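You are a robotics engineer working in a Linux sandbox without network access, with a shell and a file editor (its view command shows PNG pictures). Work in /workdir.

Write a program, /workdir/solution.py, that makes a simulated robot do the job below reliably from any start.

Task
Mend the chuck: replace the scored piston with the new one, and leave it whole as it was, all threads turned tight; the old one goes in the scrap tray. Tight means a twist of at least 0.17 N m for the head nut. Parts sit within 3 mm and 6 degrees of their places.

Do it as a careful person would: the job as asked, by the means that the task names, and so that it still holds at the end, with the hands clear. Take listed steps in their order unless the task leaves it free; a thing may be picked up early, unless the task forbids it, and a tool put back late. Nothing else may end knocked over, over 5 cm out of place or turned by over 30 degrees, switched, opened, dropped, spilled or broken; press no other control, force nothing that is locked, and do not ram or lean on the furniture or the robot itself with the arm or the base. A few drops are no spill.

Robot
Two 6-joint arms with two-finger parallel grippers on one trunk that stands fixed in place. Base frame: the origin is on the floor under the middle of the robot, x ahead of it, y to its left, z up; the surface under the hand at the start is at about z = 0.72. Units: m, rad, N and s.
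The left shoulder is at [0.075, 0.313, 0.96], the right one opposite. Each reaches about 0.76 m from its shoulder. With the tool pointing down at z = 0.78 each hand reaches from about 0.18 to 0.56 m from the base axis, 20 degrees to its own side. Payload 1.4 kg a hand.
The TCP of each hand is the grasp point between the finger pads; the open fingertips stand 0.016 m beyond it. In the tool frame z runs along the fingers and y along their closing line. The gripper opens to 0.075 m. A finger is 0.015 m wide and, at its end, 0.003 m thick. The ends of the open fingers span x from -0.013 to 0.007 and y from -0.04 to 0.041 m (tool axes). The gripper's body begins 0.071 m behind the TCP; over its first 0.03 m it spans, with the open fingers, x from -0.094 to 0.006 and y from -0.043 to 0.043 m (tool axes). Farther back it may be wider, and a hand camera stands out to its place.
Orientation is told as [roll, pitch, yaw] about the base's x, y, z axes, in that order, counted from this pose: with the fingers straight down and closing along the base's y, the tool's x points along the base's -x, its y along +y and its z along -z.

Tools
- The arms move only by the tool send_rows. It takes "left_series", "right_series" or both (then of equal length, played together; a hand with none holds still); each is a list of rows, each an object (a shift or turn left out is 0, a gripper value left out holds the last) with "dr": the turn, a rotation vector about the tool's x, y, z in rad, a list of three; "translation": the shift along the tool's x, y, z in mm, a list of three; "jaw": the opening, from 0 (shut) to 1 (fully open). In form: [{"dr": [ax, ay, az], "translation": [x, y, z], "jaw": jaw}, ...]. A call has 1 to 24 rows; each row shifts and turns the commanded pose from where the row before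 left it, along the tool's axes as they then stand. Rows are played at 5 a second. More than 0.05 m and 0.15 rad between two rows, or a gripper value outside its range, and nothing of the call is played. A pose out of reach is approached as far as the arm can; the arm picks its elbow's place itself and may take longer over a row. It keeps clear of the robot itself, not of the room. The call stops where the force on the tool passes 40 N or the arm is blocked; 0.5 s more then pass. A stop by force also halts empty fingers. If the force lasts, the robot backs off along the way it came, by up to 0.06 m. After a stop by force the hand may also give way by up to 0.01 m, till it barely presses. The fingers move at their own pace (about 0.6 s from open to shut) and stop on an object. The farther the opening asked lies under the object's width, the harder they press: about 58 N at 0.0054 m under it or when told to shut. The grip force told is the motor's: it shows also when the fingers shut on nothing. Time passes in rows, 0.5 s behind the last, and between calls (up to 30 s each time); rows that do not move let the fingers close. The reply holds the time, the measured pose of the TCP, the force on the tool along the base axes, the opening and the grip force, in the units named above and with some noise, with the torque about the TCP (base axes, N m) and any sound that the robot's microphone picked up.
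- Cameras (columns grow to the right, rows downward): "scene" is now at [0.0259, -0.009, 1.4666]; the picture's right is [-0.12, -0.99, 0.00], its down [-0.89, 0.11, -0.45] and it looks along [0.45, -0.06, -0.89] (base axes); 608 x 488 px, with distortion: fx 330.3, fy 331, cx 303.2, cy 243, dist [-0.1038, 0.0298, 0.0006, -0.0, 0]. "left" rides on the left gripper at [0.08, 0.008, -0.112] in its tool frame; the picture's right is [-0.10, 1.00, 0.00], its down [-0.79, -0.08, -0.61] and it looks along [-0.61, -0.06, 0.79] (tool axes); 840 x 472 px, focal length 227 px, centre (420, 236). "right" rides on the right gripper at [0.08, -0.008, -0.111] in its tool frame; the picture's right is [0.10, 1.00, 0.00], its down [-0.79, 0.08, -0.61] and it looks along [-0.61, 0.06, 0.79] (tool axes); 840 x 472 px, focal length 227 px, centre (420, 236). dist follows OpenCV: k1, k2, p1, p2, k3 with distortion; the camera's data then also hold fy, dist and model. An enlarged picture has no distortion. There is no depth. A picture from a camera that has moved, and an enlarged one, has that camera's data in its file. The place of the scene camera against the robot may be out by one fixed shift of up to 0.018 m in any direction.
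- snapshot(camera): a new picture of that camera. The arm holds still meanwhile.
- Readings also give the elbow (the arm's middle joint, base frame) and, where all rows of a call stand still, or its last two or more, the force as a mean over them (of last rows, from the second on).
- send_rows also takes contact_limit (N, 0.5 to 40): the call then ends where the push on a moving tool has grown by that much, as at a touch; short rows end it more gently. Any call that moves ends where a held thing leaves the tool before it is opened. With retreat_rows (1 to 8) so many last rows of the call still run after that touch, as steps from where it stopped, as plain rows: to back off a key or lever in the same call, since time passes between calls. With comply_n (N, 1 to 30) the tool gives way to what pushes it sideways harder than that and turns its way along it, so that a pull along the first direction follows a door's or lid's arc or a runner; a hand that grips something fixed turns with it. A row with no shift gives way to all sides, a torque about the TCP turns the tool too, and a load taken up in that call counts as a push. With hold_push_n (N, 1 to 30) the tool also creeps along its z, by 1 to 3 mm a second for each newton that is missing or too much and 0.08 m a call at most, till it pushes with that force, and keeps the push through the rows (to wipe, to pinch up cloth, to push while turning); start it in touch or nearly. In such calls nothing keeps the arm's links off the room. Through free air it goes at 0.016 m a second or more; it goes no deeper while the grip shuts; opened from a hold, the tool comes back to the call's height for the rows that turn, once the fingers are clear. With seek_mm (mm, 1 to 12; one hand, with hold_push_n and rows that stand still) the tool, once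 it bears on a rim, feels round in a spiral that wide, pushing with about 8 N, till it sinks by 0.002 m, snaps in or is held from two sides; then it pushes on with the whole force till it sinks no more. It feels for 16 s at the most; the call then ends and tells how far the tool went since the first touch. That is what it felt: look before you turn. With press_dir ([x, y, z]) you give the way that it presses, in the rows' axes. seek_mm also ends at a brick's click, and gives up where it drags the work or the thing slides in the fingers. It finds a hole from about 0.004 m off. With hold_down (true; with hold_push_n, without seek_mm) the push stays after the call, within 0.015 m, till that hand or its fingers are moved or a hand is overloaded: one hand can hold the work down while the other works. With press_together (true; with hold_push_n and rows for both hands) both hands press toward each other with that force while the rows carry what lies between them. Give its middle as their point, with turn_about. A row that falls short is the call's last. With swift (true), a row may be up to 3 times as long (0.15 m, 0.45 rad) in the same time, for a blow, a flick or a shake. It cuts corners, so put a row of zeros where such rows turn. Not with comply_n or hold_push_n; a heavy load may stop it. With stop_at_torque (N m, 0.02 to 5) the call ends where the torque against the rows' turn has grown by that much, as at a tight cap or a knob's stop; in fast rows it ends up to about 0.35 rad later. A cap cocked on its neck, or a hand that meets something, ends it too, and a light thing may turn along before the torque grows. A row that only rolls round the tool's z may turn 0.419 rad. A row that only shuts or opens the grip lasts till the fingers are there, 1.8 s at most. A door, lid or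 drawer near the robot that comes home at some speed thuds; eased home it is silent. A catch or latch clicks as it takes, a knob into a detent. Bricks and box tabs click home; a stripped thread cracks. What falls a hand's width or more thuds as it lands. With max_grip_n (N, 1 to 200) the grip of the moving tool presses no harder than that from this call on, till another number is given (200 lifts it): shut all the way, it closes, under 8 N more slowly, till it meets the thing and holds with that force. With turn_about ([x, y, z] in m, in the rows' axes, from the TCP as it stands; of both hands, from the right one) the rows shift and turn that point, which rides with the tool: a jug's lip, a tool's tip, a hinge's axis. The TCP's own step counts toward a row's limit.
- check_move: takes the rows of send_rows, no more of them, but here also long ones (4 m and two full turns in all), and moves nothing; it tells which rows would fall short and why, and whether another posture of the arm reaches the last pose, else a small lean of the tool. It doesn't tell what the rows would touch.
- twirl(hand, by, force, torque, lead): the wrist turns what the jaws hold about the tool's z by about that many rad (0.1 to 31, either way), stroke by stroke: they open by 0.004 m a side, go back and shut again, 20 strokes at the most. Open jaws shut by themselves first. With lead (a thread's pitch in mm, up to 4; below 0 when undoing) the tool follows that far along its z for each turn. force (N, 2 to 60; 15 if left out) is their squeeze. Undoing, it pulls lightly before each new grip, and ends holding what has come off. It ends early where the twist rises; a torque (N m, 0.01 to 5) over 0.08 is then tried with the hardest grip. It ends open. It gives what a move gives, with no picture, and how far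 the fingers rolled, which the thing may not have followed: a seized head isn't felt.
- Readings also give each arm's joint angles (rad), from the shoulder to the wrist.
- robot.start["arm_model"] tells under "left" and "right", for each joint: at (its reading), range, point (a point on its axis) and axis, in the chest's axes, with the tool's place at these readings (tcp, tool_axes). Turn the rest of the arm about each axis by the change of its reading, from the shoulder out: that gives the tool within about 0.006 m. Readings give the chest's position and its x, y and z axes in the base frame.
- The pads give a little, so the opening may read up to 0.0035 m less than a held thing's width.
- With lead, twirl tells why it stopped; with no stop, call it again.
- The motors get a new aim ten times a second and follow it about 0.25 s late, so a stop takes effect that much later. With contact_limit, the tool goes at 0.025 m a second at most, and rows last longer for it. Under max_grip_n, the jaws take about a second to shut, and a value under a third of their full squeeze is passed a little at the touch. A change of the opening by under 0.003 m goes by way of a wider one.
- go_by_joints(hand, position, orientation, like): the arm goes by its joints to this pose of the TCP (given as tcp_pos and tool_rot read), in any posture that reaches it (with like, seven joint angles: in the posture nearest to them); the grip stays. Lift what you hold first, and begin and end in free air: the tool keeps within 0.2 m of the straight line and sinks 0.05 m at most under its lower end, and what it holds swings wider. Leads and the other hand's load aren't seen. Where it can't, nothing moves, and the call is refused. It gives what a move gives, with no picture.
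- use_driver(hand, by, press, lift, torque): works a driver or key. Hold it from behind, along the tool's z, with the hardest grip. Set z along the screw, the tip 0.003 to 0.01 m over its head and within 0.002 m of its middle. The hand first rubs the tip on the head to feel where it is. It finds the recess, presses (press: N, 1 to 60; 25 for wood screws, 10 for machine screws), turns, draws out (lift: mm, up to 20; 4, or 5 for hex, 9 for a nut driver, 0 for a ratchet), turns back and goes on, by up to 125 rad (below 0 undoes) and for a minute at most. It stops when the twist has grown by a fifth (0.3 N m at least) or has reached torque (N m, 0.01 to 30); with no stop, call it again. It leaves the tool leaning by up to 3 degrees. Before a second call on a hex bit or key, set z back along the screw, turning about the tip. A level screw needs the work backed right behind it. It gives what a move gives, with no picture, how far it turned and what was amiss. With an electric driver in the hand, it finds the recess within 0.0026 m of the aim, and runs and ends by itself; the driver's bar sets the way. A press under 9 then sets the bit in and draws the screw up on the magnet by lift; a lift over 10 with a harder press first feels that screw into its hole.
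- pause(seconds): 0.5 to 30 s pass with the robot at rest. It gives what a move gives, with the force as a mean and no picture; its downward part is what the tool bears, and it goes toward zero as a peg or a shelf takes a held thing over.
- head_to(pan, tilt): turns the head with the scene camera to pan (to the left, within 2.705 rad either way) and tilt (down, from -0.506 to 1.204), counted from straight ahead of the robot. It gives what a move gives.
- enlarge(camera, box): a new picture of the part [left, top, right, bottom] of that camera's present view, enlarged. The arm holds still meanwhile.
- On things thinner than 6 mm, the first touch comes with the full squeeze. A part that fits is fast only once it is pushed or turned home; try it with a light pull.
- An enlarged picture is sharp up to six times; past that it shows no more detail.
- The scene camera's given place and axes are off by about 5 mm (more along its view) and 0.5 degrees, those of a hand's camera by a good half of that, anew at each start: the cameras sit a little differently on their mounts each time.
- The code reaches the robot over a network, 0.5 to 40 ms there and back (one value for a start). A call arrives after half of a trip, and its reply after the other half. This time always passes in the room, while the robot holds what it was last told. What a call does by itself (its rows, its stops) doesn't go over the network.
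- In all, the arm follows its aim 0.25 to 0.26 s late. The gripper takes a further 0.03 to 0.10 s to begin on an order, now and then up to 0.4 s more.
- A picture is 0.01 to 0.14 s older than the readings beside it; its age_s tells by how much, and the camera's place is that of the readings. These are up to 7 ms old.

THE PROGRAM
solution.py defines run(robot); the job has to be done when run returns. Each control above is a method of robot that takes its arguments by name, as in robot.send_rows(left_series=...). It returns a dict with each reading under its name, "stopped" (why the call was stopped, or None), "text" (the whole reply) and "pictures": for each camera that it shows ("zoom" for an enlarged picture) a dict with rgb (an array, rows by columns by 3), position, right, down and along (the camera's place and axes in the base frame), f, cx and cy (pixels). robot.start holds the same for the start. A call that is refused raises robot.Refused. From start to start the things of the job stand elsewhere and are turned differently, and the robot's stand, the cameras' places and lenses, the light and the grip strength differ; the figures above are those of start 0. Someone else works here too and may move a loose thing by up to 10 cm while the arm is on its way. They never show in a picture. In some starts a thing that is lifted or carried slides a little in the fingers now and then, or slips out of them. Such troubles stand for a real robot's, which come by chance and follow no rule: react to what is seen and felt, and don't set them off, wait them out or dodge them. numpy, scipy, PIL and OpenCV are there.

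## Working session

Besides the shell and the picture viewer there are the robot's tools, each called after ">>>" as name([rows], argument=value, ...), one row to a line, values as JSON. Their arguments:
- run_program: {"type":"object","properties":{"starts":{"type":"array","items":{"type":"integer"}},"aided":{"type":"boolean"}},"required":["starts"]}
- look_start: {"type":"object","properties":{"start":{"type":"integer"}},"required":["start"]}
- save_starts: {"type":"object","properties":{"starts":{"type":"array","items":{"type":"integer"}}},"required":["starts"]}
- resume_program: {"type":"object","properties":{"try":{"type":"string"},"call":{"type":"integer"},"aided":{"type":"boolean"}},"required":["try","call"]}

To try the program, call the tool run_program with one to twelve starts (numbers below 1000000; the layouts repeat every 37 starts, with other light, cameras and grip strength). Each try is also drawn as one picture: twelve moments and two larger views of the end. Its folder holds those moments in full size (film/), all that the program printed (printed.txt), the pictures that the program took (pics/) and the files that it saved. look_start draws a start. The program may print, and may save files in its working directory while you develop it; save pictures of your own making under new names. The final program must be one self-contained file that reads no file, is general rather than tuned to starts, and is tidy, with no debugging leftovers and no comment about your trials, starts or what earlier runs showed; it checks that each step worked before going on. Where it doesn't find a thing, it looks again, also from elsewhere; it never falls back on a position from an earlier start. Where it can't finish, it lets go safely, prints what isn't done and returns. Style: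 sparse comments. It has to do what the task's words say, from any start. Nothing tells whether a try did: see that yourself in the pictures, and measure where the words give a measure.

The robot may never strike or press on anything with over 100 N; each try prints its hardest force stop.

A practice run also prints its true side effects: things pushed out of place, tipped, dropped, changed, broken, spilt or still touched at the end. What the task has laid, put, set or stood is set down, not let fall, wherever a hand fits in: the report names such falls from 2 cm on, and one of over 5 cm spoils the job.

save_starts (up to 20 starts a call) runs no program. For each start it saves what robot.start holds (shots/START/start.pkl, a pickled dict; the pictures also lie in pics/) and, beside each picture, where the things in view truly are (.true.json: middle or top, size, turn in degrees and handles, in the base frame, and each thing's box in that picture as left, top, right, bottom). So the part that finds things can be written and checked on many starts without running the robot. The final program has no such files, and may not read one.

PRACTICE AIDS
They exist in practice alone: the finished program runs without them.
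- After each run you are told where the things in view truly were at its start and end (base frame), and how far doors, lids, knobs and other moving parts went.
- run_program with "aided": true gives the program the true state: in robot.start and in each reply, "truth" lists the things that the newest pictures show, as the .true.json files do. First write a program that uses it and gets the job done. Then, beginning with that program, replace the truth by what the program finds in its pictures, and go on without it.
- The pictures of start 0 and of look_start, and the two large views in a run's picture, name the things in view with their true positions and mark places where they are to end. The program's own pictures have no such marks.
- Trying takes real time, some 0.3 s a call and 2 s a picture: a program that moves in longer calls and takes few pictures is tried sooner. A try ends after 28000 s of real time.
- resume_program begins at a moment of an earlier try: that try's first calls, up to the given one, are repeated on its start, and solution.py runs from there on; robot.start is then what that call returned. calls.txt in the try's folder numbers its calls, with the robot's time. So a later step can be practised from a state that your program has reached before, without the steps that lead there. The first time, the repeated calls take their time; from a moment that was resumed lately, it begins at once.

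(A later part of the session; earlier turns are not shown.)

>>> run_program(starts=[43,23,3,8,16,11,19,12,33,4,20,5], aided=true)

```text
start 43: the program ran to its end; ended at 171 s after 134 calls; force stops 0; side effects: none; picture: runs/017_start43/film.png
truly, at the start (base frame, m): new piston middle [0.361, -0.088, 0.742], turned -23.0 degrees; head gasket middle [0.485, 0.228, 0.788], turned -90.0 degrees; jaw head middle [0.485, 0.228, 0.808], turned -90.0 degrees; head nut middle [0.485, 0.273, 0.826], turned -90.0 degrees; head nut middle [0.485, 0.183, 0.826], turned -90.0 degrees; scrap tray top [0.565, -0.222, 0.724], turned -90.0 degrees; blue piston tray middle [0.415, -0.222, 0.725], turned -90.0 degrees; scrap tray middle [0.565, -0.222, 0.732], turned -90.0 degrees
truly, at the end (base frame, m): new piston middle [0.361, -0.088, 0.742], turned -23.0 degrees; head gasket middle [0.485, 0.228, 0.788], turned -90.0 degrees; guide bush middle [0.485, 0.228, 0.794], turned -90.0 degrees; jaw head middle [0.485, 0.228, 0.808], turned -90.0 degrees; head nut middle [0.485, 0.273, 0.826], turned -160.0 degrees; head nut middle [0.485, 0.183, 0.826], turned -90.0 degrees; scored piston middle [0.485, 0.228, 0.788], turned -90.0 degrees; scrap tray top [0.565, -0.222, 0.724], turned -90.0 degrees; blue piston tray middle [0.415, -0.222, 0.725], turned -90.0 degrees
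DONE

start 23: the program ran to its end; ended at 665 s after 543 calls; force stops 0; side effects: none; picture: runs/017_start23/film.png
truly, at the start (base frame, m): new piston middle [0.507, -0.12, 0.742], turned 132.0 degrees; head gasket middle [0.535, 0.078, 0.788], turned -90.0 degrees; jaw head middle [0.535, 0.078, 0.808], turned -90.0 degrees; head nut middle [0.535, 0.123, 0.826], turned -90.0 degrees; head nut middle [0.535, 0.033, 0.826], turned -90.0 degrees; scrap tray top [0.619, -0.103, 0.724], turned 169.0 degrees; blue piston tray middle [0.465, -0.372, 0.725], turned -90.0 degrees; scrap tray middle [0.619, -0.103, 0.732], turned 169.0 degrees
truly, at the end (base frame, m): new piston middle [0.535, 0.077, 0.788], turned 148.0 degrees; head gasket middle [0.636, 0.232, 0.723], turned -92.0 degrees; guide bush middle [0.43, 0.037, 0.727], turned -101.0 degrees; jaw head middle [0.464, 0.242, 0.737], turned 180.0 degrees; head nut middle [0.446, 0.1, 0.729], turned -147.0 degrees; head nut middle [0.452, 0.161, 0.729], turned -135.0 degrees; scored piston middle [0.62, -0.102, 0.746], turned -128.0 degrees; scrap tray top [0.619, -0.103, 0.724], turned 169.0 degrees; scrap tray middle [0.619, -0.103, 0.732], turned 169.0 degrees; spray bottle middle [0.65, 0.5, 1.035], turned -20.0 degrees; blue piston tray middle [0.465, -0.372, 0.725], turned -90.0 degrees; drawer middle [0.674, 0.65, 0.78], slid to 0.0 (shut 0.0, open 0.475)
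truly, parts that move: spray bottle trigger turns from 0 (shut) to 20 (open) degrees: -0 at the start, -0 to -0 on the way, -0 at the end; drawer slides from 0 (shut) to 475 (open) mm: 0 at the start, 0 to 0 on the way, 0 at the end
CRASH Trouble('the left hand cannot hold the gasket there')

start 3: the program ran to its end; ended at 820 s after 588 calls; force stops 0; side effects: none; picture: runs/017_start3/film.png
truly, at the start (base frame, m): new piston middle [0.362, -0.28, 0.746], turned -108.0 degrees; head gasket middle [0.485, 0.228, 0.788], turned -90.0 degrees; jaw head middle [0.485, 0.228, 0.808], turned -90.0 degrees; head nut middle [0.485, 0.273, 0.826], turned -90.0 degrees; head nut middle [0.485, 0.183, 0.826], turned -90.0 degrees; scrap tray top [0.43, -0.047, 0.724], turned 145.0 degrees; scrap tray middle [0.43, -0.047, 0.732], turned 145.0 degrees; blue piston tray middle [0.394, -0.267, 0.725], turned -118.0 degrees
truly, at the end (base frame, m): new piston middle [0.485, 0.228, 0.788], turned -54.0 degrees; head gasket middle [0.485, 0.228, 0.788], turned -90.0 degrees; jaw head middle [0.485, 0.228, 0.808], turned -90.0 degrees; head nut middle [0.485, 0.273, 0.826], turned -20.0 degrees; head nut middle [0.485, 0.183, 0.826], turned 52.0 degrees; scored piston middle [0.43, -0.048, 0.746], turned -124.0 degrees; scrap tray top [0.43, -0.047, 0.724], turned 145.0 degrees; blue piston tray middle [0.394, -0.267, 0.725], turned -118.0 degrees
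DONE

start 8: the program ran to its end; ended at 1260 s after 293 calls; force stops 1, the hardest at 40 N; side effects: none; picture: runs/017_start8/film.png
truly, at the start (base frame, m): new piston middle [0.446, -0.304, 0.746], turned 21.0 degrees; head gasket middle [0.535, 0.128, 0.788], turned -90.0 degrees; jaw head middle [0.535, 0.128, 0.808], turned -90.0 degrees; head nut middle [0.535, 0.173, 0.826], turned -90.0 degrees; head nut middle [0.535, 0.083, 0.826], turned -90.0 degrees; scrap tray top [0.571, -0.103, 0.724], turned 109.0 degrees; blue piston tray middle [0.443, -0.346, 0.725], turned -99.0 degrees; scrap tray middle [0.571, -0.103, 0.732], turned 109.0 degrees; spray bottle trigger middle [0.616, 0.562, 1.125], turned to -0.0 degrees (shut 0.0, open 20.0); spray bottle middle [0.65, 0.55, 1.035], turned -20.0 degrees; sponge middle [0.57, 0.72, 0.916]
truly, at the end (base frame, m): new piston middle [0.446, -0.304, 0.746], turned 21.0 degrees; head gasket middle [0.535, 0.128, 0.789], turned -90.0 degrees; jaw head middle [0.535, 0.128, 0.808], turned -91.0 degrees; head nut middle [0.438, 0.151, 0.729], turned -90.0 degrees; head nut middle [0.535, 0.083, 0.826], turned 44.0 degrees; scrap tray top [0.571, -0.103, 0.724], turned 109.0 degrees; blue piston tray middle [0.443, -0.346, 0.725], turned -99.0 degrees; spray bottle trigger middle [0.616, 0.562, 1.125], turned to -0.0 degrees (shut 0.0, open 20.0); spray bottle middle [0.65, 0.55, 1.035], turned -20.0 degrees
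truly, parts that move: spray bottle trigger turns from 0 (shut) to 20 (open) degrees: -0 at the start, -0 to -0 on the way, -0 at the end
CRASH Trouble('the jaw head is not in sight')

start 16: the program ran to its end; ended at 614 s after 493 calls; force stops 5, the hardest at 40 N; side effects: service head is still touched; picture: runs/017_start16/film.png
truly, at the start (base frame, m): new piston middle [0.414, -0.133, 0.742], turned 109.0 degrees; head gasket middle [0.535, 0.178, 0.788], turned -90.0 degrees; jaw head middle [0.535, 0.178, 0.808], turned -90.0 degrees; head nut middle [0.535, 0.223, 0.826], turned -90.0 degrees; head nut middle [0.535, 0.133, 0.826], turned -90.0 degrees; scrap tray top [0.521, 0.008, 0.724], turned 23.0 degrees; scrap tray middle [0.521, 0.008, 0.732], turned 23.0 degrees; blue piston tray middle [0.465, -0.272, 0.725], turned -90.0 degrees; spray bottle trigger middle [0.616, 0.612, 1.125], turned to -0.0 degrees (shut 0.0, open 20.0); spray bottle middle [0.65, 0.6, 1.035], turned -20.0 degrees; sponge middle [0.57, 0.77, 0.916]
truly, at the end (base frame, m): new piston middle [0.535, 0.177, 0.788], turned 146.0 degrees; head gasket middle [0.535, 0.177, 0.789], turned -90.0 degrees; jaw head middle [0.535, 0.177, 0.808], turned -89.0 degrees; head nut middle [0.437, 0.193, 0.729], turned -91.0 degrees; head nut middle [0.452, 0.148, 0.729], turned 112.0 degrees; scored piston middle [0.526, 0.002, 0.746], turned -108.0 degrees; scrap tray top [0.521, 0.008, 0.724], turned 23.0 degrees; scrap tray middle [0.521, 0.008, 0.732], turned 23.0 degrees; leaflet middle [0.816, 0.014, 0.853], turned -78.0 degrees; blue piston tray middle [0.465, -0.272, 0.725], turned -90.0 degrees
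truly, parts that move: spray bottle trigger turns from 0 (shut) to 20 (open) degrees: -0 at the start, -0 to -0 on the way, -0 at the end
CRASH Trouble('the left arm stopped: stopped in row 1 (left hand): the force on the tool passed its limit at 40 N (the readings are from after the stop); the commanded pose is now the measured one')

start 11: the program ran to its end; ended at 841 s after 642 calls; force stops 0; side effects: none; picture: runs/017_start11/film.png
truly, at the start (base frame, m): new piston middle [0.275, -0.14, 0.742], turned -166.0 degrees; head gasket middle [0.504, -0.111, 0.788], turned -135.0 degrees; jaw head middle [0.504, -0.111, 0.808], turned -135.0 degrees; head nut middle [0.536, -0.079, 0.826], turned -135.0 degrees; head nut middle [0.472, -0.143, 0.826], turned -135.0 degrees; scrap tray top [0.328, -0.31, 0.724], turned -134.0 degrees; scrap tray middle [0.328, -0.31, 0.732], turned -134.0 degrees; blue piston tray middle [0.136, -0.38, 0.725], turned -135.0 degrees; leaflet middle [0.628, -0.413, 0.853], turned -140.0 degrees
truly, at the end (base frame, m): new piston middle [0.505, -0.111, 0.788], turned 142.0 degrees; head gasket middle [0.505, -0.111, 0.788], turned -135.0 degrees; jaw head middle [0.505, -0.11, 0.808], turned -135.0 degrees; head nut middle [0.536, -0.079, 0.826], turned -120.0 degrees; head nut middle [0.472, -0.143, 0.826], turned -77.0 degrees; scored piston middle [0.326, -0.318, 0.746], turned -162.0 degrees; scrap tray top [0.329, -0.31, 0.724], turned -134.0 degrees; scrap tray middle [0.329, -0.31, 0.732], turned -134.0 degrees; blue piston tray middle [0.136, -0.38, 0.725], turned -135.0 degrees
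DONE

start 19: the program ran to its end; ended at 1007 s after 825 calls; force stops 0; side effects: none; picture: runs/017_start19/film.png
truly, at the start (base frame, m): new piston middle [0.354, -0.234, 0.742], turned -80.0 degrees; head gasket middle [0.504, -0.111, 0.788], turned -135.0 degrees; jaw head middle [0.504, -0.111, 0.808], turned -135.0 degrees; head nut middle [0.536, -0.079, 0.826], turned -135.0 degrees; head nut middle [0.472, -0.143, 0.826], turned -135.0 degrees; scrap tray top [0.243, -0.486, 0.724], turned -135.0 degrees; blue piston tray middle [0.136, -0.38, 0.725], turned -135.0 degrees; scrap tray middle [0.243, -0.486, 0.732], turned -135.0 degrees; leaflet middle [0.625, -0.47, 0.853], turned -136.0 degrees
truly, at the end (base frame, m): new piston middle [0.504, -0.111, 0.788], turned -69.0 degrees; head gasket middle [0.503, -0.112, 0.788], turned -135.0 degrees; jaw head middle [0.504, -0.112, 0.808], turned -135.0 degrees; head nut middle [0.536, -0.079, 0.826], turned -123.0 degrees; head nut middle [0.472, -0.143, 0.826], turned -63.0 degrees; scored piston middle [0.242, -0.485, 0.746], turned 116.0 degrees; scrap tray top [0.243, -0.486, 0.724], turned -135.0 degrees; blue piston tray middle [0.136, -0.38, 0.725], turned -135.0 degrees; scrap tray middle [0.243, -0.486, 0.732], turned -135.0 degrees
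DONE

start 12: the program ran to its end; ended at 650 s after 490 calls; force stops 0; side effects: service nut is still touched; picture: runs/017_start12/film.png
truly, at the start (base frame, m): new piston middle [0.6, -0.069, 0.742], turned -28.0 degrees; head gasket middle [0.485, 0.128, 0.788], turned -90.0 degrees; jaw head middle [0.485, 0.128, 0.808], turned -90.0 degrees; head nut middle [0.485, 0.173, 0.826], turned -90.0 degrees; head nut middle [0.485, 0.083, 0.826], turned -90.0 degrees; scrap tray top [0.37, -0.085, 0.724], turned -148.0 degrees; scrap tray middle [0.37, -0.085, 0.732], turned -148.0 degrees; blue piston tray middle [0.415, -0.322, 0.725], turned -90.0 degrees
truly, at the end (base frame, m): head gasket middle [0.486, 0.128, 0.789], turned -90.0 degrees; jaw head middle [0.485, 0.128, 0.808], turned -90.0 degrees; head nut middle [0.385, 0.149, 0.729], turned -112.0 degrees; head nut middle [0.499, 0.092, 0.836], turned 74.0 degrees; scored piston middle [0.372, -0.086, 0.746], turned -119.0 degrees; scrap tray top [0.37, -0.085, 0.724], turned -148.0 degrees; scrap tray middle [0.37, -0.085, 0.732], turned -148.0 degrees; leaflet middle [0.799, 0.036, 0.853], turned -89.0 degrees; blue piston tray middle [0.415, -0.322, 0.725], turned -90.0 degrees
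truly, parts that move: spray bottle trigger turns from 0 (shut) to 20 (open) degrees: -0 at the start, -0 to -0 on the way, -0 at the end; drawer slides from 0 (shut) to 475 (open) mm: 0 at the start, 0 to 0 on the way, 0 at the end
CRASH Trouble('the left hand does not reach its goal')

start 33: the program ran to its end; ended at 858 s after 585 calls; force stops 0; side effects: none; picture: runs/017_start33/film.png
truly, at the start (base frame, m): new piston middle [0.559, -0.177, 0.742], turned 38.0 degrees; head gasket middle [0.435, 0.178, 0.788], turned -90.0 degrees; jaw head middle [0.435, 0.178, 0.808], turned -90.0 degrees; head nut middle [0.435, 0.223, 0.826], turned -90.0 degrees; head nut middle [0.435, 0.133, 0.826], turned -90.0 degrees; scrap tray top [0.391, -0.082, 0.724], turned -91.0 degrees; scrap tray middle [0.391, -0.082, 0.732], turned -91.0 degrees; spray bottle trigger middle [0.516, 0.612, 1.125], turned to -0.0 degrees (shut 0.0, open 20.0); blue piston tray middle [0.365, -0.272, 0.725], turned -90.0 degrees; spray bottle middle [0.55, 0.6, 1.035], turned -20.0 degrees; sponge middle [0.47, 0.77, 0.916]
truly, at the end (base frame, m): new piston middle [0.435, 0.178, 0.788], turned 112.0 degrees; head gasket middle [0.434, 0.178, 0.788], turned -90.0 degrees; jaw head middle [0.434, 0.178, 0.808], turned -90.0 degrees; head nut middle [0.435, 0.223, 0.826], turned 48.0 degrees; head nut middle [0.435, 0.133, 0.826], turned 52.0 degrees; scored piston middle [0.393, -0.083, 0.746], turned -122.0 degrees; scrap tray top [0.391, -0.082, 0.724], turned -91.0 degrees; blue piston tray middle [0.365, -0.272, 0.725], turned -90.0 degrees; spray bottle trigger middle [0.516, 0.612, 1.125], turned to -0.0 degrees (shut 0.0, open 20.0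); spray bottle middle [0.55, 0.6, 1.035], turned -20.0 degrees; scrap tray middle [0.391, -0.082, 0.732], turned -91.0 degrees
truly, parts that move: spray bottle trigger turns from 0 (shut) to 20 (open) degrees: -0 at the start, -0 to -0 on the way, -0 at the end
DONE

start 4: the program ran to its end; ended at 793 s after 548 calls; force stops 0; side effects: none; picture: runs/017_start4/film.png
truly, at the start (base frame, m): new piston middle [0.322, -0.272, 0.742], turned 71.0 degrees; head gasket middle [0.385, 0.228, 0.788], turned -90.0 degrees; jaw head middle [0.385, 0.228, 0.808], turned -90.0 degrees; head nut middle [0.385, 0.273, 0.826], turned -90.0 degrees; head nut middle [0.385, 0.183, 0.826], turned -90.0 degrees; scrap tray top [0.415, 0.064, 0.724], turned -10.0 degrees; scrap tray middle [0.415, 0.064, 0.732], turned -10.0 degrees; blue piston tray middle [0.361, -0.204, 0.725], turned -67.0 degrees; spray bottle middle [0.5, 0.65, 1.035], turned -20.0 degrees
truly, at the end (base frame, m): new piston middle [0.384, 0.228, 0.788], turned 124.0 degrees; head gasket middle [0.384, 0.227, 0.788], turned -90.0 degrees; jaw head middle [0.384, 0.228, 0.808], turned -90.0 degrees; head nut middle [0.385, 0.273, 0.826], turned -126.0 degrees; head nut middle [0.385, 0.183, 0.826], turned 106.0 degrees; scored piston middle [0.416, 0.063, 0.746], turned -112.0 degrees; scrap tray top [0.415, 0.064, 0.724], turned -10.0 degrees; blue piston tray middle [0.361, -0.204, 0.725], turned -67.0 degrees; spray bottle middle [0.5, 0.65, 1.035], turned -20.0 degrees
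truly, parts that move: drawer slides from 0 (shut) to 475 (open) mm: 0 at the start, 0 to 0 on the way, 0 at the end
DONE

start 20: the program ran to its end; ended at 760 s after 546 calls; force stops 0; side effects: none; picture: runs/017_start20/film.png
truly, at the start (base frame, m): new piston middle [0.464, -0.17, 0.742], turned -157.0 degrees; head gasket middle [0.385, 0.178, 0.788], turned -90.0 degrees; jaw head middle [0.385, 0.178, 0.808], turned -90.0 degrees; head nut middle [0.385, 0.223, 0.826], turned -90.0 degrees; head nut middle [0.385, 0.133, 0.826], turned -90.0 degrees; scrap tray top [0.335, 0.033, 0.724], turned -24.0 degrees; scrap tray middle [0.335, 0.033, 0.732], turned -24.0 degrees; blue piston tray middle [0.315, -0.272, 0.725], turned -90.0 degrees; spray bottle middle [0.5, 0.6, 1.035], turned -20.0 degrees; leaflet middle [0.679, -0.014, 0.853], turned -87.0 degrees
truly, at the end (base frame, m): new piston middle [0.385, 0.178, 0.788], turned -128.0 degrees; head gasket middle [0.385, 0.178, 0.788], turned -90.0 degrees; jaw head middle [0.385, 0.177, 0.808], turned -90.0 degrees; head nut middle [0.385, 0.223, 0.826], turned -111.0 degrees; head nut middle [0.385, 0.133, 0.826], turned 53.0 degrees; scored piston middle [0.337, 0.031, 0.746], turned -114.0 degrees; scrap tray top [0.335, 0.033, 0.724], turned -24.0 degrees; blue piston tray middle [0.315, -0.272, 0.725], turned -90.0 degrees; spray bottle middle [0.5, 0.6, 1.035], turned -20.0 degrees
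truly, parts that move: drawer slides from 0 (shut) to 475 (open) mm: 0 at the start, 0 to 0 on the way, 0 at the end
DONE

start 5: the program ran to its end; ended at 858 s after 648 calls; force stops 0; side effects: none; picture: runs/017_start5/film.png
truly, at the start (base frame, m): new piston middle [0.442, -0.113, 0.742], turned -46.0 degrees; head gasket middle [0.535, 0.228, 0.788], turned -90.0 degrees; jaw head middle [0.535, 0.228, 0.808], turned -90.0 degrees; head nut middle [0.535, 0.273, 0.826], turned -90.0 degrees; head nut middle [0.535, 0.183, 0.826], turned -90.0 degrees; scrap tray top [0.608, 0.025, 0.724], turned 93.0 degrees; blue piston tray middle [0.465, -0.222, 0.725], turned -90.0 degrees; scrap tray middle [0.608, 0.025, 0.732], turned 93.0 degrees
truly, at the end (base frame, m): new piston middle [0.534, 0.228, 0.788], turned -8.0 degrees; head gasket middle [0.534, 0.228, 0.788], turned -90.0 degrees; jaw head middle [0.535, 0.228, 0.808], turned -90.0 degrees; head nut middle [0.535, 0.273, 0.826], turned -88.0 degrees; head nut middle [0.535, 0.183, 0.826], turned -69.0 degrees; scored piston middle [0.612, 0.023, 0.746], turned -128.0 degrees; scrap tray top [0.608, 0.025, 0.724], turned 93.0 degrees; blue piston tray middle [0.465, -0.222, 0.725], turned -90.0 degrees
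DONE
```

```bash
cd /workdir; for s in 3 11 19 33 4 20 5 23 8 16 12; do echo "== $s"; grep -E "TROUBLE|CRASH|TIGHT|sits|MISSED" runs/017_start$s/out.txt | cut -c1-230; done
```

```text
== 3
  sits 319 new piston 0.80 44 [-0.01 -0.04  0.67  0.09 -0.01  0.  ]
  sits 343 gasket 0.63 201 [-0.03  0.48  0.68  0.64 -0.56 -0.03]
  sits 370 guide bush 0.48 101 [ 0.01  0.06 -0.39 -0.04 -0.01 -0.  ]
  sits 398 jaw head 0.79 242 [ 0.09  0.2   0.27  0.13 -0.21 -0.05]
  TIGHT 483 [0.09 0.14 0.08 0.11 0.14 0.12 0.14 0.12 0.25] [0.08 0.12 0.13 0.17 0.16 0.17 0.18 0.24 0.29 0.31 0.35] -3.5194784390010403
  sits 488 head nut 0.68 74 [-0.01 -0.1  -0.13  0.08 -0.02 -0.  ]
  TIGHT 582 [0.12 0.14 0.12 0.11 0.11 0.09 0.15 0.1  0.1 ] [0.05 0.15 0.11 0.13 0.16 0.26 0.25 0.23 0.31 0.37] -3.326309597753684
  sits 587 head nut 0.76 74 [ 0.01 -0.06 -0.11  0.05 -0.01  0.  ]
== 11
  sits 315 new piston 0.76 42 [-0.02  0.04  0.94 -0.08 -0.04  0.  ]
  sits 340 gasket 0.64 201 [-0.33 -0.49  0.98 -0.45  0.46  0.11]
  sits 369 guide bush 0.44 95 [ 0.04 -0.05  0.33  0.03  0.04  0.  ]
  sits 400 jaw head 0.77 254 [-0.47 -0.74  0.78 -0.24  0.12  0.13]
  TIGHT 511 [ 0.07  0.11  0.13  0.06  0.1   0.14  0.1   0.12  0.11 -0.04  0.12  0.18] [0.02 0.12 0.12 0.15 0.17 0.16 0.2  0.22 0.24 0.33 0.27 0.31] -3.540823560091083
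  sits 516 head nut 0.68 75 [-0.01 -0.04 -0.77  0.05 -0.01  0.  ]
  TIGHT 636 [ 0.08  0.07 -0.01  0.08  0.13  0.11  0.09  0.11  0.07  0.07  0.02  0.07  0.1   0.09  0.08  0.15] [0.12 0.22 0.22 0.23 0.27 0.28 0.3  0.38 0.33] -3.1189533463994534
  sits 641 head nut 0.62 96 [ 0.02 -0.07 -0.18  0.1  -0.03  0.  ]
== 19
  sits 343 new piston 0.78 42 [-0.02  0.03  0.79 -0.06 -0.03  0.  ]
  sits 370 gasket 0.63 199 [-0.71 -0.35  0.53 -0.33  0.18  0.  ]
  sits 401 guide bush 0.46 97 [ 0.06 -0.11 -0.23  0.08  0.06  0.  ]
  sits 431 jaw head 0.76 250 [-0.04 -0.13  0.2  -0.25  0.08 -0.2 ]
  TIGHT 549 [0.11 0.12 0.1  0.09 0.08 0.12 0.11 0.09 0.08 0.01 0.03 0.11] [0.01 0.08 0.1  0.12 0.16 0.16 0.14 0.18 0.19 0.26 0.26 0.31 0.25 0.24 0.24 0.32 0.31] -3.615789246449953
  sits 554 head nut 0.71 74 [ 0.   -0.07 -0.39  0.06 -0.01  0.  ]
  TIGHT 819 [0.07 0.08 0.09 0.04 0.11 0.   0.11 0.09 0.1  0.02 0.01 0.1  0.07 0.07 0.05 0.14] [0.13 0.24 0.2  0.24 0.26 0.36 0.32] -3.024048028218678
  sits 824 head nut 0.66 108 [-0.03  0.    0.27  0.04 -0.08 -0.  ]
== 33
  sits 312 new piston 0.70 41 [-0.04 -0.1   0.76  0.18 -0.07  0.  ]
  sits 336 gasket 0.63 200 [-0.19  0.23  0.31  0.21 -0.47 -0.09]
  sits 363 guide bush 0.48 103 [-0.07 -0.18  0.08  0.14 -0.05  0.  ]
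  sits 394 jaw head 0.78 245 [-0.09  0.13  0.17  0.15 -0.1  -0.05]
  TIGHT 487 [0.1  0.11 0.1  0.09 0.09 0.06 0.08 0.15 0.13] [0.04 0.11 0.12 0.16 0.1  0.14 0.23 0.19 0.2  0.18 0.2  0.26 0.31 0.26 0.31] -3.409522709330396
  sits 492 head nut 0.71 74 [ 0.02 -0.01  0.87 -0.    0.03 -0.  ]
  TIGHT 579 [0.15 0.1  0.05 0.01 0.11 0.11 0.14 0.1  0.  ] [0.11 0.13 0.16 0.18 0.18 0.23 0.26 0.28 0.33 0.37] -3.7235553658061527
  sits 584 head nut 0.73 74 [ 0.01  0.01  0.71 -0.01 -0.    0.  ]
== 4
  sits 276 new piston 0.80 44 [-0.   -0.01  0.57  0.01 -0.    0.  ]
  sits 302 gasket 0.63 201 [-0.13 -0.35  0.07  0.3  -0.63 -0.03]
  sits 335 guide bush 0.45 95 [-0.04 -0.16 -0.86  0.11 -0.04  0.  ]
  sits 363 jaw head 0.79 242 [-0.14  0.02 -0.01 -0.02 -0.06 -0.01]
  TIGHT 447 [0.05 0.11 0.11 0.08 0.09 0.06 0.07 0.18 0.14] [0.08 0.15 0.18 0.18 0.2  0.24 0.28 0.14 0.31 0.36] -3.5002465839103363
  sits 452 head nut 0.71 75 [ 0.01  0.04  0.97 -0.03 -0.01  0.  ]
  TIGHT 542 [0.12 0.11 0.11 0.08 0.1  0.07 0.06 0.13 0.08] [0.05 0.15 0.12 0.15 0.16 0.17 0.22 0.26 0.3  0.26 0.36] -3.6883558491384636
  sits 547 head nut 0.71 74 [-0.    0.01  1.02 -0.02 -0.03  0.  ]
== 20
  sits 284 new piston 0.72 44 [-0.01 -0.03  0.73  0.06 -0.02  0.  ]
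  sits 309 gasket 0.64 195 [-0.07  0.5   0.46  0.48 -0.39 -0.07]
  sits 334 guide bush 0.52 95 [ 0.01  0.04 -0.2  -0.03 -0.02 -0.  ]
  sits 361 jaw head 0.76 239 [ 0.17 -0.22 -0.13 -0.06 -0.36 -0.11]
  TIGHT 448 [0.1  0.16 0.1  0.12 0.14 0.02 0.14 0.08 0.1 ] [0.07 0.12 0.13 0.14 0.18 0.16 0.21 0.17 0.25 0.22 0.3  0.31] -3.4885335730766425
  sits 453 head nut 0.72 75 [ 0.04  0.05 -0.1  -0.05  0.03 -0.  ]
  TIGHT 540 [0.13 0.11 0.13 0.11 0.08 0.12 0.14 0.11 0.15] [0.07 0.11 0.13 0.16 0.18 0.16 0.17 0.17 0.22 0.27 0.32 0.29 0.34] -3.6355784442050822
  sits 545 head nut 0.59 75 [ 0.    0.05 -0.12 -0.05 -0.   -0.  ]
== 5
  sits 303 new piston 0.74 43 [-0.02 -0.1   0.69  0.2  -0.04 -0.  ]
  sits 339 gasket 0.67 181 [-0.34  0.08 -0.12  0.04  0.22 -0.02]
  sits 376 guide bush 0.46 96 [-0.02  0.04 -0.58 -0.02 -0.04  0.  ]
  sits 406 jaw head 0.78 239 [ 0.07  0.09 -0.69  0.11 -0.16 -0.03]
  TIGHT 506 [0.12 0.13 0.12 0.15 0.13 0.12 0.15 0.11 0.21 0.14] [0.1  0.13 0.16 0.14 0.17 0.21 0.25 0.28 0.3  0.33 0.31] -3.286967394076983
  sits 511 head nut 0.71 78 [-0.02 -0.05  0.3   0.04 -0.06 -0.  ]
  TIGHT 642 [0.12 0.09 0.14 0.12 0.07 0.15 0.18 0.13 0.16 0.14] [0.1  0.15 0.15 0.24 0.26 0.27 0.28 0.36 0.38] -3.4807658503715655
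  sits 647 head nut 0.69 78 [-0.02 -0.03 -0.13  0.05 -0.07  0.  ]
== 23
TROUBLE 476 the new piston does not go on to its seat
  sits 532 new piston 0.73 44 [-0.06 -0.12  0.53  0.26 -0.13  0.  ]
TROUBLE 537 the left hand cannot hold the gasket there
TROUBLE 538 the left hand cannot hold the gasket there
TROUBLE 539 the left hand cannot hold the gasket there
TROUBLE 540 the left hand cannot hold the gasket there
TROUBLE 541 the left hand cannot hold the gasket there
TROUBLE 542 the left hand cannot hold the gasket there
CRASH Traceback (most recent call last):
== 8
TROUBLE 113 the left arm stopped: stopped in row 12 (left hand): the held thing left the tool; the commanded pose is now the measured one
TROUBLE 139 the left arm stopped: stopped in row 14 (left hand): the force on the tool passed its limit at 40 N (the readings are from after the stop); the commanded pose is now the measured one
TROUBLE 171 the jaw head is not in sight
TROUBLE 202 the jaw head is not in sight
TROUBLE 233 the jaw head is not in sight
TROUBLE 262 the jaw head is not in sight
TROUBLE 293 the jaw head is not in sight
CRASH Traceback (most recent call last):
== 16
  sits 296 new piston 0.79 43 [-0.01 -0.02 -0.18  0.06 -0.02 -0.  ]
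  sits 326 gasket 0.65 198 [ 0.72 -0.9   0.46  0.25 -0.98 -0.17]
  sits 353 guide bush 0.50 104 [ 0.04  0.11 -0.18 -0.08  0.02 -0.  ]
  sits 383 jaw head 0.78 240 [-0.77  0.57 -0.75  0.13  0.18  0.01]
398 MISSED T [444.5 139.3 752.8] aim-read [-14.2  -2.9  -9.4   0.6   2.   -0.9] F [-6.4  3.7 17.8] M [-0.13 -0.96  0.28] w 0.0 41
TROUBLE 399 the fingers missed the head nut
TROUBLE 423 the left arm stopped: stopped in row 1 (left hand): the force on the tool passed its limit at 40 N (the readings are from after the stop); the commanded pose is now the measured one
TROUBLE 438 the left arm stopped: stopped in row 1 (left hand): the force on the tool passed its limit at 40 N (the readings are from after the stop); the commanded pose is now the measured one
TROUBLE 456 the left arm stopped: stopped in row 1 (left hand): the force on the tool passed its limit at 40 N (the readings are from after the stop); the commanded pose is now the measured one
TROUBLE 472 the left arm stopped: stopped in row 1 (left hand): the force on the tool passed its limit at 40 N (the readings are from after the stop); the commanded pose is now the measured one
TROUBLE 492 the left arm stopped: stopped in row 1 (left hand): the force on the tool passed its limit at 40 N (the readings are from after the stop); the commanded pose is now the measured one
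CRASH Traceback (most recent call last):
== 12
  sits 344 new piston 0.70 42 [-0.06 -0.13  0.3   0.27 -0.13  0.  ]
  sits 377 gasket 0.66 197 [ 0.26  0.29  0.38  0.32 -0.66 -0.25]
  sits 413 guide bush 0.50 104 [-0.05 -0.11  0.1   0.09 -0.05  0.  ]
  sits 442 jaw head 0.77 242 [-0.18  0.43 -0.25  0.19 -0.15  0.07]
TROUBLE 484 the left hand does not reach its goal
TROUBLE 485 the left hand does not reach its goal
TROUBLE 486 the left hand does not reach its goal
TROUBLE 487 the left hand does not reach its goal
TROUBLE 488 the left hand does not reach its goal
TROUBLE 489 the left hand does not reach its goal
CRASH Traceback (most recent call last):
```

```bash
cd /workdir && grep -E "tighten|#" runs/017_start43/out.txt | awk 'NR%2==0 || /#/' | sed 's/aim-read//' | cut -c1-170; grep TRUTH runs/017_start43/out.txt | awk 'NR%10==0' | cut -c1-200
```

```text
43 tighten 1 T [492.8 274.4 842.9]  [-0.6 -0.3 -2.7  0.1  0.3 -0.5] F [-4.3  0.1 -0.4] M [-0.02 -0.28  0.1 ] w 23.4 52
45 tighten 3 T [492.8 274.3 842.9]  [-0.7  0.  -2.6  0.1  0.3 -0.6] F [-3.6  1.1  0. ] M [-0.09 -0.38  0.13] w 23.4 52
47 tighten 5 T [492.7 273.5 843. ]  [-0.6 -0.1 -2.5 -0.   0.3 -0.7] F [-4.   0.  -0.1] M [-0.04 -0.44  0.14] w 23.4 52
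49 tighten 7 T [492.7 273.8 843. ]  [-0.7  0.2 -2.5 -0.1  0.3 -0.5] F [-4.1 -0.6 -0.4] M [-0.08 -0.41  0.14] w 23.4 52
51 tighten 9 T [492.7 273.5 842.9]  [-0.7  0.7 -2.4 -0.1  0.3 -0.7] F [-3.9  0.1  0. ] M [-0.02 -0.39  0.13] w 23.4 52
53 tighten 11 T [492.6 274.  842.9]  [-0.5  0.5 -2.3 -0.2  0.3 -0.8] F [-4.6 -0.9  0.1] M [-0.02 -0.38  0.16] w 23.4 52
55 tighten 13 T [492.6 274.2 843. ]  [-0.5  0.5 -2.3 -0.2  0.3 -0.8] F [-5.4 -0.5 -0.4] M [-0.05 -0.37  0.15] w 23.4 52
57 tighten 15 T [492.8 273.7 843. ]  [-0.7  0.6 -2.2 -0.2  0.3 -1.1] F [-3.3 -0.5 -0.1] M [0.04 0.   0.14] w 23.4 52
59 tighten 17 T [492.6 274.5 843. ]  [-0.4  1.2 -2.  -0.2  0.2 -1.1] F [-4.6 -0.7  0.4] M [-0.01 -0.34  0.16] w 23.4 53
61 tighten 19 T [492.8 274.7 843. ]  [-0.4  1.5 -1.9 -0.2  0.2 -2.1] F [-2.3 -0.1  0.1] M [0.15 0.12 0.21] w 23.4 52
63 tighten 21 T [492.8 275.2 843. ]  [-0.1  1.5 -1.7 -0.   0.1 -1.6] F [-4.9 -0.9 -0.4] M [-0.02 -0.15  0.29] w 23.4 52
65 tighten 23 T [492.8 275.5 843.1]  [ 0.1  2.5 -1.6  0.2 -0.1 -2.1] F [-3.5 -1.5 -0.1] M [ 0.06 -0.14  0.28] w 23.4 53
67 tighten 25 T [493.1 276.  843.1]  [ 0.   2.6 -1.4  0.4 -0.3 -2.3] F [-1.5 -0.9  0.5] M [0.08 0.07 0.35] w 23.4 52
69 tighten 27 T [493.  276.  843.1]  [ 0.4  3.  -1.2  0.5 -0.4 -2.7] F [-2.1 -1.2  0.1] M [0.08 0.02 0.41] w 23.4 52
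71 tighten 29 T [493.1 276.6 843.2]  [ 0.7  2.8 -1.1  0.6 -0.4 -3.5] F [-4.1 -1.7 -0.3] M [0.15 0.13 0.49] w 23.4 52
73 tighten 31 T [493.3 276.5 843.2]  [ 0.8  3.4 -0.9  0.7 -0.6 -3.6] F [-1.9 -2.2  0.3] M [0.21 0.14 0.51] w 23.4 52
75 tighten 33 T [493.3 276.1 843. ]  [ 1.2  4.3 -0.6  0.8 -0.6 -4.3] F [-2.8 -2.8 -0.5] M [0.14 0.08 0.61] w 23.4 52
77 tighten 35 T [493.4 276.  843.1]  [ 1.6  4.8 -0.4  1.1 -1.1 -4.4] F [-5.1 -1.9  0.7] M [ 0.08 -0.04  0.68] w 23.4 52
79 tighten 37 T [493.6 276.1 843. ]  [ 1.8  5.  -0.2  1.2 -0.9 -5. ] F [-3.9 -2.1 -0.2] M [0.16 0.09 0.7 ] w 23.4 52
81 tighten 39 T [493.7 275.7 843.3]  [ 2.1  5.5 -0.1  1.3 -1.2 -5. ] F [-3. -1. -1.] M [0.03 0.05 0.7 ] w 23.8 52
83 tighten 41 T [493.6 275.3 843.3]  [ 2.8  6.2  0.   1.4 -1.1 -4.8] F [-3.5 -1.4  0.2] M [0.1  0.18 0.61] w 23.8 52
85 tighten 43 T [493.5 275.8 843.6]  [ 3.4  6.4 -0.1  1.6 -1.1 -3.9] F [-1.4 -0.1  0.1] M [0.05 0.22 0.58] w 23.8 52
87 tighten 45 T [494.3 275.7 843.5]  [ 3.   6.7  0.2  1.7 -1.  -3.6] F [ 3.5 -0.4  0.2] M [-0.19  0.03  0.46] w 23.8 52
89 tighten 47 T [494.6 276.5 843.3]  [ 3.3  5.8  0.6  1.4 -0.8 -3.1] F [-4.4 -1.1 -0.8] M [-0.01 -0.1   0.42] w 23.4 52
91 tighten 49 T [495.1 276.5 843.3]  [ 3.4  6.2  0.8  1.5 -1.  -2.6] F [-2.7  1.   0.3] M [-0.08  0.04  0.39] w 23.1 52
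93 tighten 51 T [495.2 275.9 843.4]  [ 3.9  6.8  0.9  1.4 -1.1 -3.7] F [-3.4 -1.1  0.9] M [0.07 0.07 0.48] w 23.1 52
95 tighten 53 T [495.4 276.3 843.4]  [ 4.2  6.8  1.   1.4 -1.2 -4.8] F [-6.9 -1.8 -0.4] M [ 0.21 -0.07  0.69] w 23.4 52
97 tighten 55 T [496.2 276.  843.5]  [ 4.   6.9  1.1  1.3 -1.1 -5.5] F [-3.8 -2.9  0.1] M [0.22 0.12 0.75] w 23.4 52
99 tighten 57 T [496.3 275.7 843.2]  [ 4.5  7.4  1.6  1.3 -1.6 -5.3] F [-4.8 -1.1  0.7] M [0.14 0.01 0.74] w 23.8 52
101 tighten 59 T [496.5 275.5 843.3]  [ 4.8  7.5  1.6  1.4 -1.3 -4.9] F [-4.8 -2.  -0.9] M [0.24 0.07 0.65] w 23.8 52
103 tighten 61 T [496.4 275.9 843.4]  [ 5.6  7.1  1.7  1.5 -1.3 -4.5] F [ 1.7 -1.9 -0.4] M [0.15 0.08 0.62] w 23.8 52
105 tighten 63 T [495.7 276.4 843.4]  [ 6.9  6.6  1.9  1.3 -1.5 -3.9] F [-1.6 -0.7 -0.5] M [0.26 0.   0.52] w 23.8 53
107 tighten 65 T [495.  277.  843.3]  [ 8.1  5.9  2.2  1.1 -1.9 -3.4] F [-5.  -1.5 -0.4] M [ 0.19 -0.01  0.4 ] w 23.4 52
109 tighten 67 T [495.8 276.7 843.2]  [ 7.9  6.1  2.4  1.  -1.6 -3.3] F [ 2.2 -1.4  1.4] M [0.23 0.03 0.42] w 23.4 52
111 tighten 69 T [496.  276.5 843.3]  [ 8.1  6.2  2.4  0.9 -1.6 -4.6] F [-0.1 -2.3  0.5] M [ 0.31 -0.13  0.6 ] w 23.4 52
113 tighten 71 T [495.9 275.7 843.4]  [ 8.8  6.8  2.4  1.  -1.7 -5.6] F [-4.5 -1.8  0.6] M [ 0.37 -0.24  0.77] w 23.4 52
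115 tighten 73 T [496.1 275.6 843.5]  [ 9.1  7.   2.4  1.  -2.  -6.1] F [-4.3 -2.7  0.3] M [ 0.34 -0.14  0.81] w 23.8 52
117 tighten 75 T [495.8 275.3 843.5]  [ 9.8  6.7  2.5  1.  -2.  -5.7] F [-0.4 -1.8  0.3] M [ 0.34 -0.15  0.78] w 23.8 52
119 tighten 77 T [495.8 275.8 843.3]  [10.2  5.9  2.8  0.9 -2.1 -5.1] F [-1.4 -2.1 -0.4] M [ 0.38 -0.25  0.67] w 24.1 52
121 tighten 79 T [496.3 275.7 843.5]  [10.2  5.8  2.7  0.9 -2.2 -5. ] F [ 2.3 -2.8  0.4] M [ 0.34 -0.27  0.6 ] w 24.1 52
123 tighten 81 T [496.5 275.3 843.5]  [10.4  5.9  2.8  0.8 -2.3 -4.5] F [-1.2 -2.5 -0.3] M [ 0.29 -0.26  0.56] w 24.1 52
125 tighten 83 T [496.  275.5 843.6]  [11.2  5.3  2.7  0.7 -2.2 -4. ] F [ 0.4 -2.1  0. ] M [ 0.29 -0.27  0.45] w 23.8 52
127 tighten 85 T [496.4 274.9 843.6]  [11.2  5.5  2.9  0.5 -2.6 -4.1] F [-0.8 -2.2 -0.2] M [ 0.27 -0.42  0.43] w 23.8 52
129 tighten 87 T [496.2 273.8 842.9]  [11.7  6.2  3.5  0.6 -2.2 -5. ] F [-3.9 -1.6  0.5] M [ 0.22 -0.41  0.76] w 23.8 52
131 tighten 89 T [496.  274.3 843.3]  [12.1  5.3  3.1  0.8 -2.2 -6.3] F [ 0.5 -2.3 -0.1] M [ 0.35 -0.48  0.77] w 23.8 52
   TRUTH [('head nut', [0.485, 0.273, 0.826], -100.0, 0), ('head nut', [0.485, 0.183, 0.826], -90.0, 0)]
   TRUTH [('head nut', [0.485, 0.273, 0.826], -114.0, 0), ('head nut', [0.485, 0.183, 0.826], -90.0, 0)]
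   TRUTH [('head nut', [0.485, 0.273, 0.826], -133.0, 0), ('head nut', [0.485, 0.183, 0.826], -90.0, 0)]
   TRUTH [('head nut', [0.485, 0.273, 0.826], -147.0, 0), ('head nut', [0.485, 0.183, 0.826], -90.0, 0)]
   TRUTH [('head nut', [0.485, 0.273, 0.826], -150.0, 0), ('head nut', [0.485, 0.183, 0.826], -90.0, 0)]
   TRUTH [('head nut', [0.485, 0.273, 0.826], -153.0, 0), ('head nut', [0.485, 0.183, 0.826], -90.0, 0)]
   TRUTH [('head nut', [0.485, 0.273, 0.826], -155.0, 0), ('head nut', [0.485, 0.183, 0.826], -90.0, 0)]
   TRUTH [('head nut', [0.485, 0.273, 0.826], -159.0, 0), ('head nut', [0.485, 0.183, 0.826], -90.0, 0)]
   TRUTH [('head nut', [0.485, 0.273, 0.826], -160.0, 0), ('head nut', [0.485, 0.183, 0.826], -90.0, 0)]
```

```bash
cd /workdir && f=runs/017_start8/out.txt; awk '/STEP 2/,/TROUBLE 171/' $f | cut -c1-260 | head -70
```

```text
STEP 2 take_off ['head nut'] call 103 cpu 18
SWEEP [  32.   -108.36   59.64]
  travel left [546.  89. 865.] level 840.0 clash 0 19
  fix 105 0.70 539 [-2.9   0.96 -1.43  0.26  0.02 -0.02]
  undone 0.00 rise 18.2
  held 112 head nut 0.26 83 [-2.4  0.4  0.  -0.   0.   0. ] 0.71 91 [ 3.1  0.1  5.8 -0.2 -1.8  0.1]
  spot head nut [-89.42 -95.17   0.  ] 2.0
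  travel left [440. 218. 771.] level 840.0 clash 0 22
   # 113 send_rows 169.0 ['stopped in row 12 (left hand): the held thing left the tool; the commanded pose is now the measured one']
TROUBLE 113 the left arm stopped: stopped in row 12 (left hand): the held thing left the tool; the commanded pose is now the measured one
   TRUTH [('new piston', [0.446, -0.304, 0.746], 21.0, 0), ('head gasket', [0.535, 0.128, 0.788], -90.0, 0), ('jaw head', [0.535, 0.128, 0.808], -90.0, 0), ('head nut', [0.438, 0.151, 0.729], -90.0, 0), ('head nut', [0.535, 0.083, 0.826], 40.0, 0), ('scrap tra
head nut [(0.48, 72, array([ 449., -302.,  723.])), (0.77, 28, array([445., 150., 720.])), (0.18, 99, array([ 504., -548.,  720.])), (0.44, 64, array([528., -90., 723.])), (0.15, 95, array([653., 418., 720.])), (0.23, 61, array([ 649., -143.,  720.])), (0.46, 
STEP 3 take_off ['jaw head'] call 125 cpu 23
  travel left [543. 126. 849.] level 780.0 clash 0 17
  fix 127 0.70 491 [ 0.13 -0.64  0.46  0.15 -0.23 -0.15]
  fix 131 0.66 485 [ 0.03  0.47  0.75  0.07 -0.11  0.08]
  held 138 jaw head 0.64 218 [-0.6  0.  -0.4  0.1 -0.5 -0.2] 0.64 218 [-0.6  0.  -0.4  0.1 -0.5 -0.2]
  spot jaw head [-137.52  -47.26    0.  ] 3.0
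  travel left [496. 264. 763.] level 840.0 clash 0 25
   # 139 send_rows 196.3 ['stops so far: 1, the hardest at 40 N', 'stopped in row 14 (left hand): the force on the tool passed its limit at 40 N (the readings are from after the stop); the commanded pose is now the measured one']
TROUBLE 139 the left arm stopped: stopped in row 14 (left hand): the force on the tool passed its limit at 40 N (the readings are from after the stop); the commanded pose is now the measured one
   TRUTH [('new piston', [0.446, -0.304, 0.746], 21.0, 0), ('head gasket', [0.535, 0.128, 0.789], -90.0, 0), ('jaw head', [0.535, 0.128, 0.809], -91.0, 1), ('head nut', [0.438, 0.151, 0.729], -90.0, 0), ('head nut', [0.535, 0.083, 0.826], 44.0, 0), ('scored pi
   # 140 send_rows 197.5 ['stops so far: 1, the hardest at 40 N']
   # 141 send_rows 198.4 ['stops so far: 1, the hardest at 40 N']
   # 142 send_rows 203.1 ['stops so far: 1, the hardest at 40 N']
jaw head [(0.22, 305, array([ 435., -304.,  726.])), (0.31, 79, array([531., 130., 720.])), (0.17, 312, array([ 500., -561.,  721.])), (0.23, 298, array([ 544., -112.,  722.])), (0.11, 225, array([649., -84., 720.])), (0.31, 253, array([757., 182., 721.])), (0
   # 151 head_to 272.4 ['stops so far: 1, the hardest at 40 N']
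jaw head [(0.22, 280, array([ 438., -310.,  724.])), (0.4, 141, array([524., 134., 720.])), (0.16, 316, array([ 509., -532.,  720.])), (0.26, 295, array([ 544., -115.,  721.])), (0.1, 314, array([522., 414., 720.])), (0.11, 305, array([ 572., -189.,  720.])), 
   # 162 head_to 358.1 ['stops so far: 1, the hardest at 40 N']
jaw head [(0.21, 249, array([ 451., -297.,  724.])), (0.44, 130, array([525., 125., 720.])), (0.24, 312, array([ 542., -109.,  722.])), (0.11, 312, array([522., 416., 720.])), (0.31, 262, array([743., 178., 720.])), (0.11, 274, array([ 639., -126.,  720.])), (
TROUBLE 171 the jaw head is not in sight
```

```bash
cd /workdir && f=runs/017_start16/out.txt; awk '/STEP 11/,/TROUBLE 438/' $f | cut -c1-260 | head -70; grep -E "spot|put " $f | head -20 | cut -c1-200
```

```text
STEP 11 put_on ['head nut'] call 383 cpu 36
SWEEP [  12.   -126.77   89.23]
  travel left [432. 135. 773.] level 840.0 clash 0 18
  fix 385 0.66 476 [ 0.57 -1.47  0.4   0.41  0.16  0.36]
  see 386 head nut 20 0 ('0.80 79', array([434.5 , 135.21, 720.  ]), array([-0.14,  1.08, -0.01,  0.  , -0.03,  0.  ]))
398 MISSED T [444.5 139.3 752.8] aim-read [-14.2  -2.9  -9.4   0.6   2.   -0.9] F [-6.4  3.7 17.8] M [-0.13 -0.96  0.28] w 0.0 41
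TROUBLE 399 the fingers missed the head nut
   TRUTH [('new piston', [0.535, 0.178, 0.788], 146.0, 0), ('head gasket', [0.536, 0.178, 0.789], -90.0, 0), ('jaw head', [0.535, 0.178, 0.808], -89.0, 0), ('head nut', [0.437, 0.193, 0.729], -91.0, 0), ('head nut', [0.452, 0.146, 0.729], 113.0, 4), ('scrap tr
SWEEP [  12.   -126.77   89.23]
  travel left [431. 137. 773.] level 780.0 clash 4 4
  fix 402 0.67 472 [ 0.12 -2.01  0.62  0.18  0.12  0.02]
  see 403 head nut 20 0 ('0.75 74', array([447.06, 153.29, 720.  ]), array([12.56, 18.08,  0.  , -0.03, -0.01,  0.  ]))
  travel left [444. 153. 773.] level 780.0 clash 0 9
  fix 405 0.70 258 [ 0.04  2.95  0.73  0.16 -0.6   0.18]
  see 406 head nut 20 0 ('0.78 78', array([446.79, 153.5 , 720.01]), array([-0.27,  0.21,  0.  , -0.01, -0.05, -0.  ]))
   # 423 send_rows 546.5 ['stops so far: 1, the hardest at 40 N', 'stopped in row 1 (left hand): the force on the tool passed its limit at 40 N (the readings are from after the stop); the commanded pose is now the measured one']
TROUBLE 423 the left arm stopped: stopped in row 1 (left hand): the force on the tool passed its limit at 40 N (the readings are from after the stop); the commanded pose is now the measured one
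   TRUTH [('new piston', [0.535, 0.178, 0.788], 146.0, 0), ('head gasket', [0.535, 0.177, 0.789], -90.0, 0), ('jaw head', [0.536, 0.177, 0.808], -90.0, 0), ('head nut', [0.437, 0.193, 0.729], -91.0, 0), ('head nut', [0.452, 0.146, 0.729], 113.0, 0), ('scored p
   # 424 send_rows 547.6 ['stops so far: 1, the hardest at 40 N']
SWEEP [  12.   -126.77   89.23]
  travel left [443. 154. 773.] level 780.0 clash 3 4
   # 425 send_rows 550.9 ['stops so far: 1, the hardest at 40 N']
  fix 426 0.69 257 [-0.89 -1.22 -2.64  0.02 -0.31 -0.06]
  see 427 head nut 20 0 ('0.75 79', array([446.75, 153.34, 720.01]), array([-0.03, -0.16,  0.  , -0.02, -0.06,  0.  ]))
   # 428 send_rows 551.7 ['stops so far: 1, the hardest at 40 N']
   # 429 send_rows 552.6 ['stops so far: 1, the hardest at 40 N']
   # 430 send_rows 553.8 ['stops so far: 1, the hardest at 40 N']
   # 431 send_rows 554.7 ['stops so far: 1, the hardest at 40 N']
   # 432 send_rows 555.6 ['stops so far: 1, the hardest at 40 N']
   # 433 send_rows 556.5 ['stops so far: 1, the hardest at 40 N']
   # 434 send_rows 557.4 ['stops so far: 1, the hardest at 40 N']
   # 435 send_rows 558.4 ['stops so far: 1, the hardest at 40 N']
   # 436 send_rows 559.3 ['stops so far: 1, the hardest at 40 N']
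   # 437 send_rows 560.2 ['stops so far: 1, the hardest at 40 N']
   # 438 send_rows 560.9 ['stops so far: 2, the hardest at 40 N', 'stopped in row 1 (left hand): the force on the tool passed its limit at 40 N (the readings are from after the stop); the commanded pose is now the measured one']
TROUBLE 438 the left arm stopped: stopped in row 1 (left hand): the force on the tool passed its limit at 40 N (the readings are from after the stop); the commanded pose is now the measured one
  spot head nut [-15.08 -98.77   0.  ] 2.2
99 put 7.4 T [429.1 201.2 749. ] aim-read [ -0.2  -1.  -14.4  -0.1   0.1  -0.3] F [-8.   2.2  9. ] M [-0.06 -1.13  0.05] w 23.3 53
  spot head nut [ 48.92 -98.8    0.  ] 2.9
179 put -0.2 T [433.4 137.2 741.5] aim-read [-2.4 -0.2 -7.  -0.3  0.3  0.2] F [-2.4  0.8  3.3] M [-0.03 -0.03 -0.06] w 23.8 52
  spot jaw head [-143.06  -50.71    0.  ] 3.3
200 put -0.7 T [481.3 328.  739.6] aim-read [ 0.5  0.2 -1.9 -0.1 -0.2 -0.1] F [-1.3 -1.3  3. ] M [0.03 0.31 0.06] w 43.9 53
  spot guide bush [-79.08 -98.74   0.  ] 4.3
219 put -1.2 T [430.9 261.  741.4] aim-read [-0.5 -0.9 -5.8 -0.2 -0.1 -0.2] F [-1.2  0.5  3.7] M [0.09 0.09 0.02] w 24.2 53
  spot gasket [ 144.9  -146.85    0.  ] 10.3
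243 put 3.1 T [384.4  40.8 736.8] aim-read [ -2.    0.2 -10.6   0.    0.4   0.2] F [ 0.5 -0.4  3.6] M [-0.01  0.12  0.02] w 47.0 53
265 put -1.0 T [516.4  12.5 764.2] aim-read [-1.1  2.2 -6.4  0.1  0.5 -0.1] F [ 0.6 -1.7  2.4] M [0.08 0.05 0.02] w 8.6 53
```

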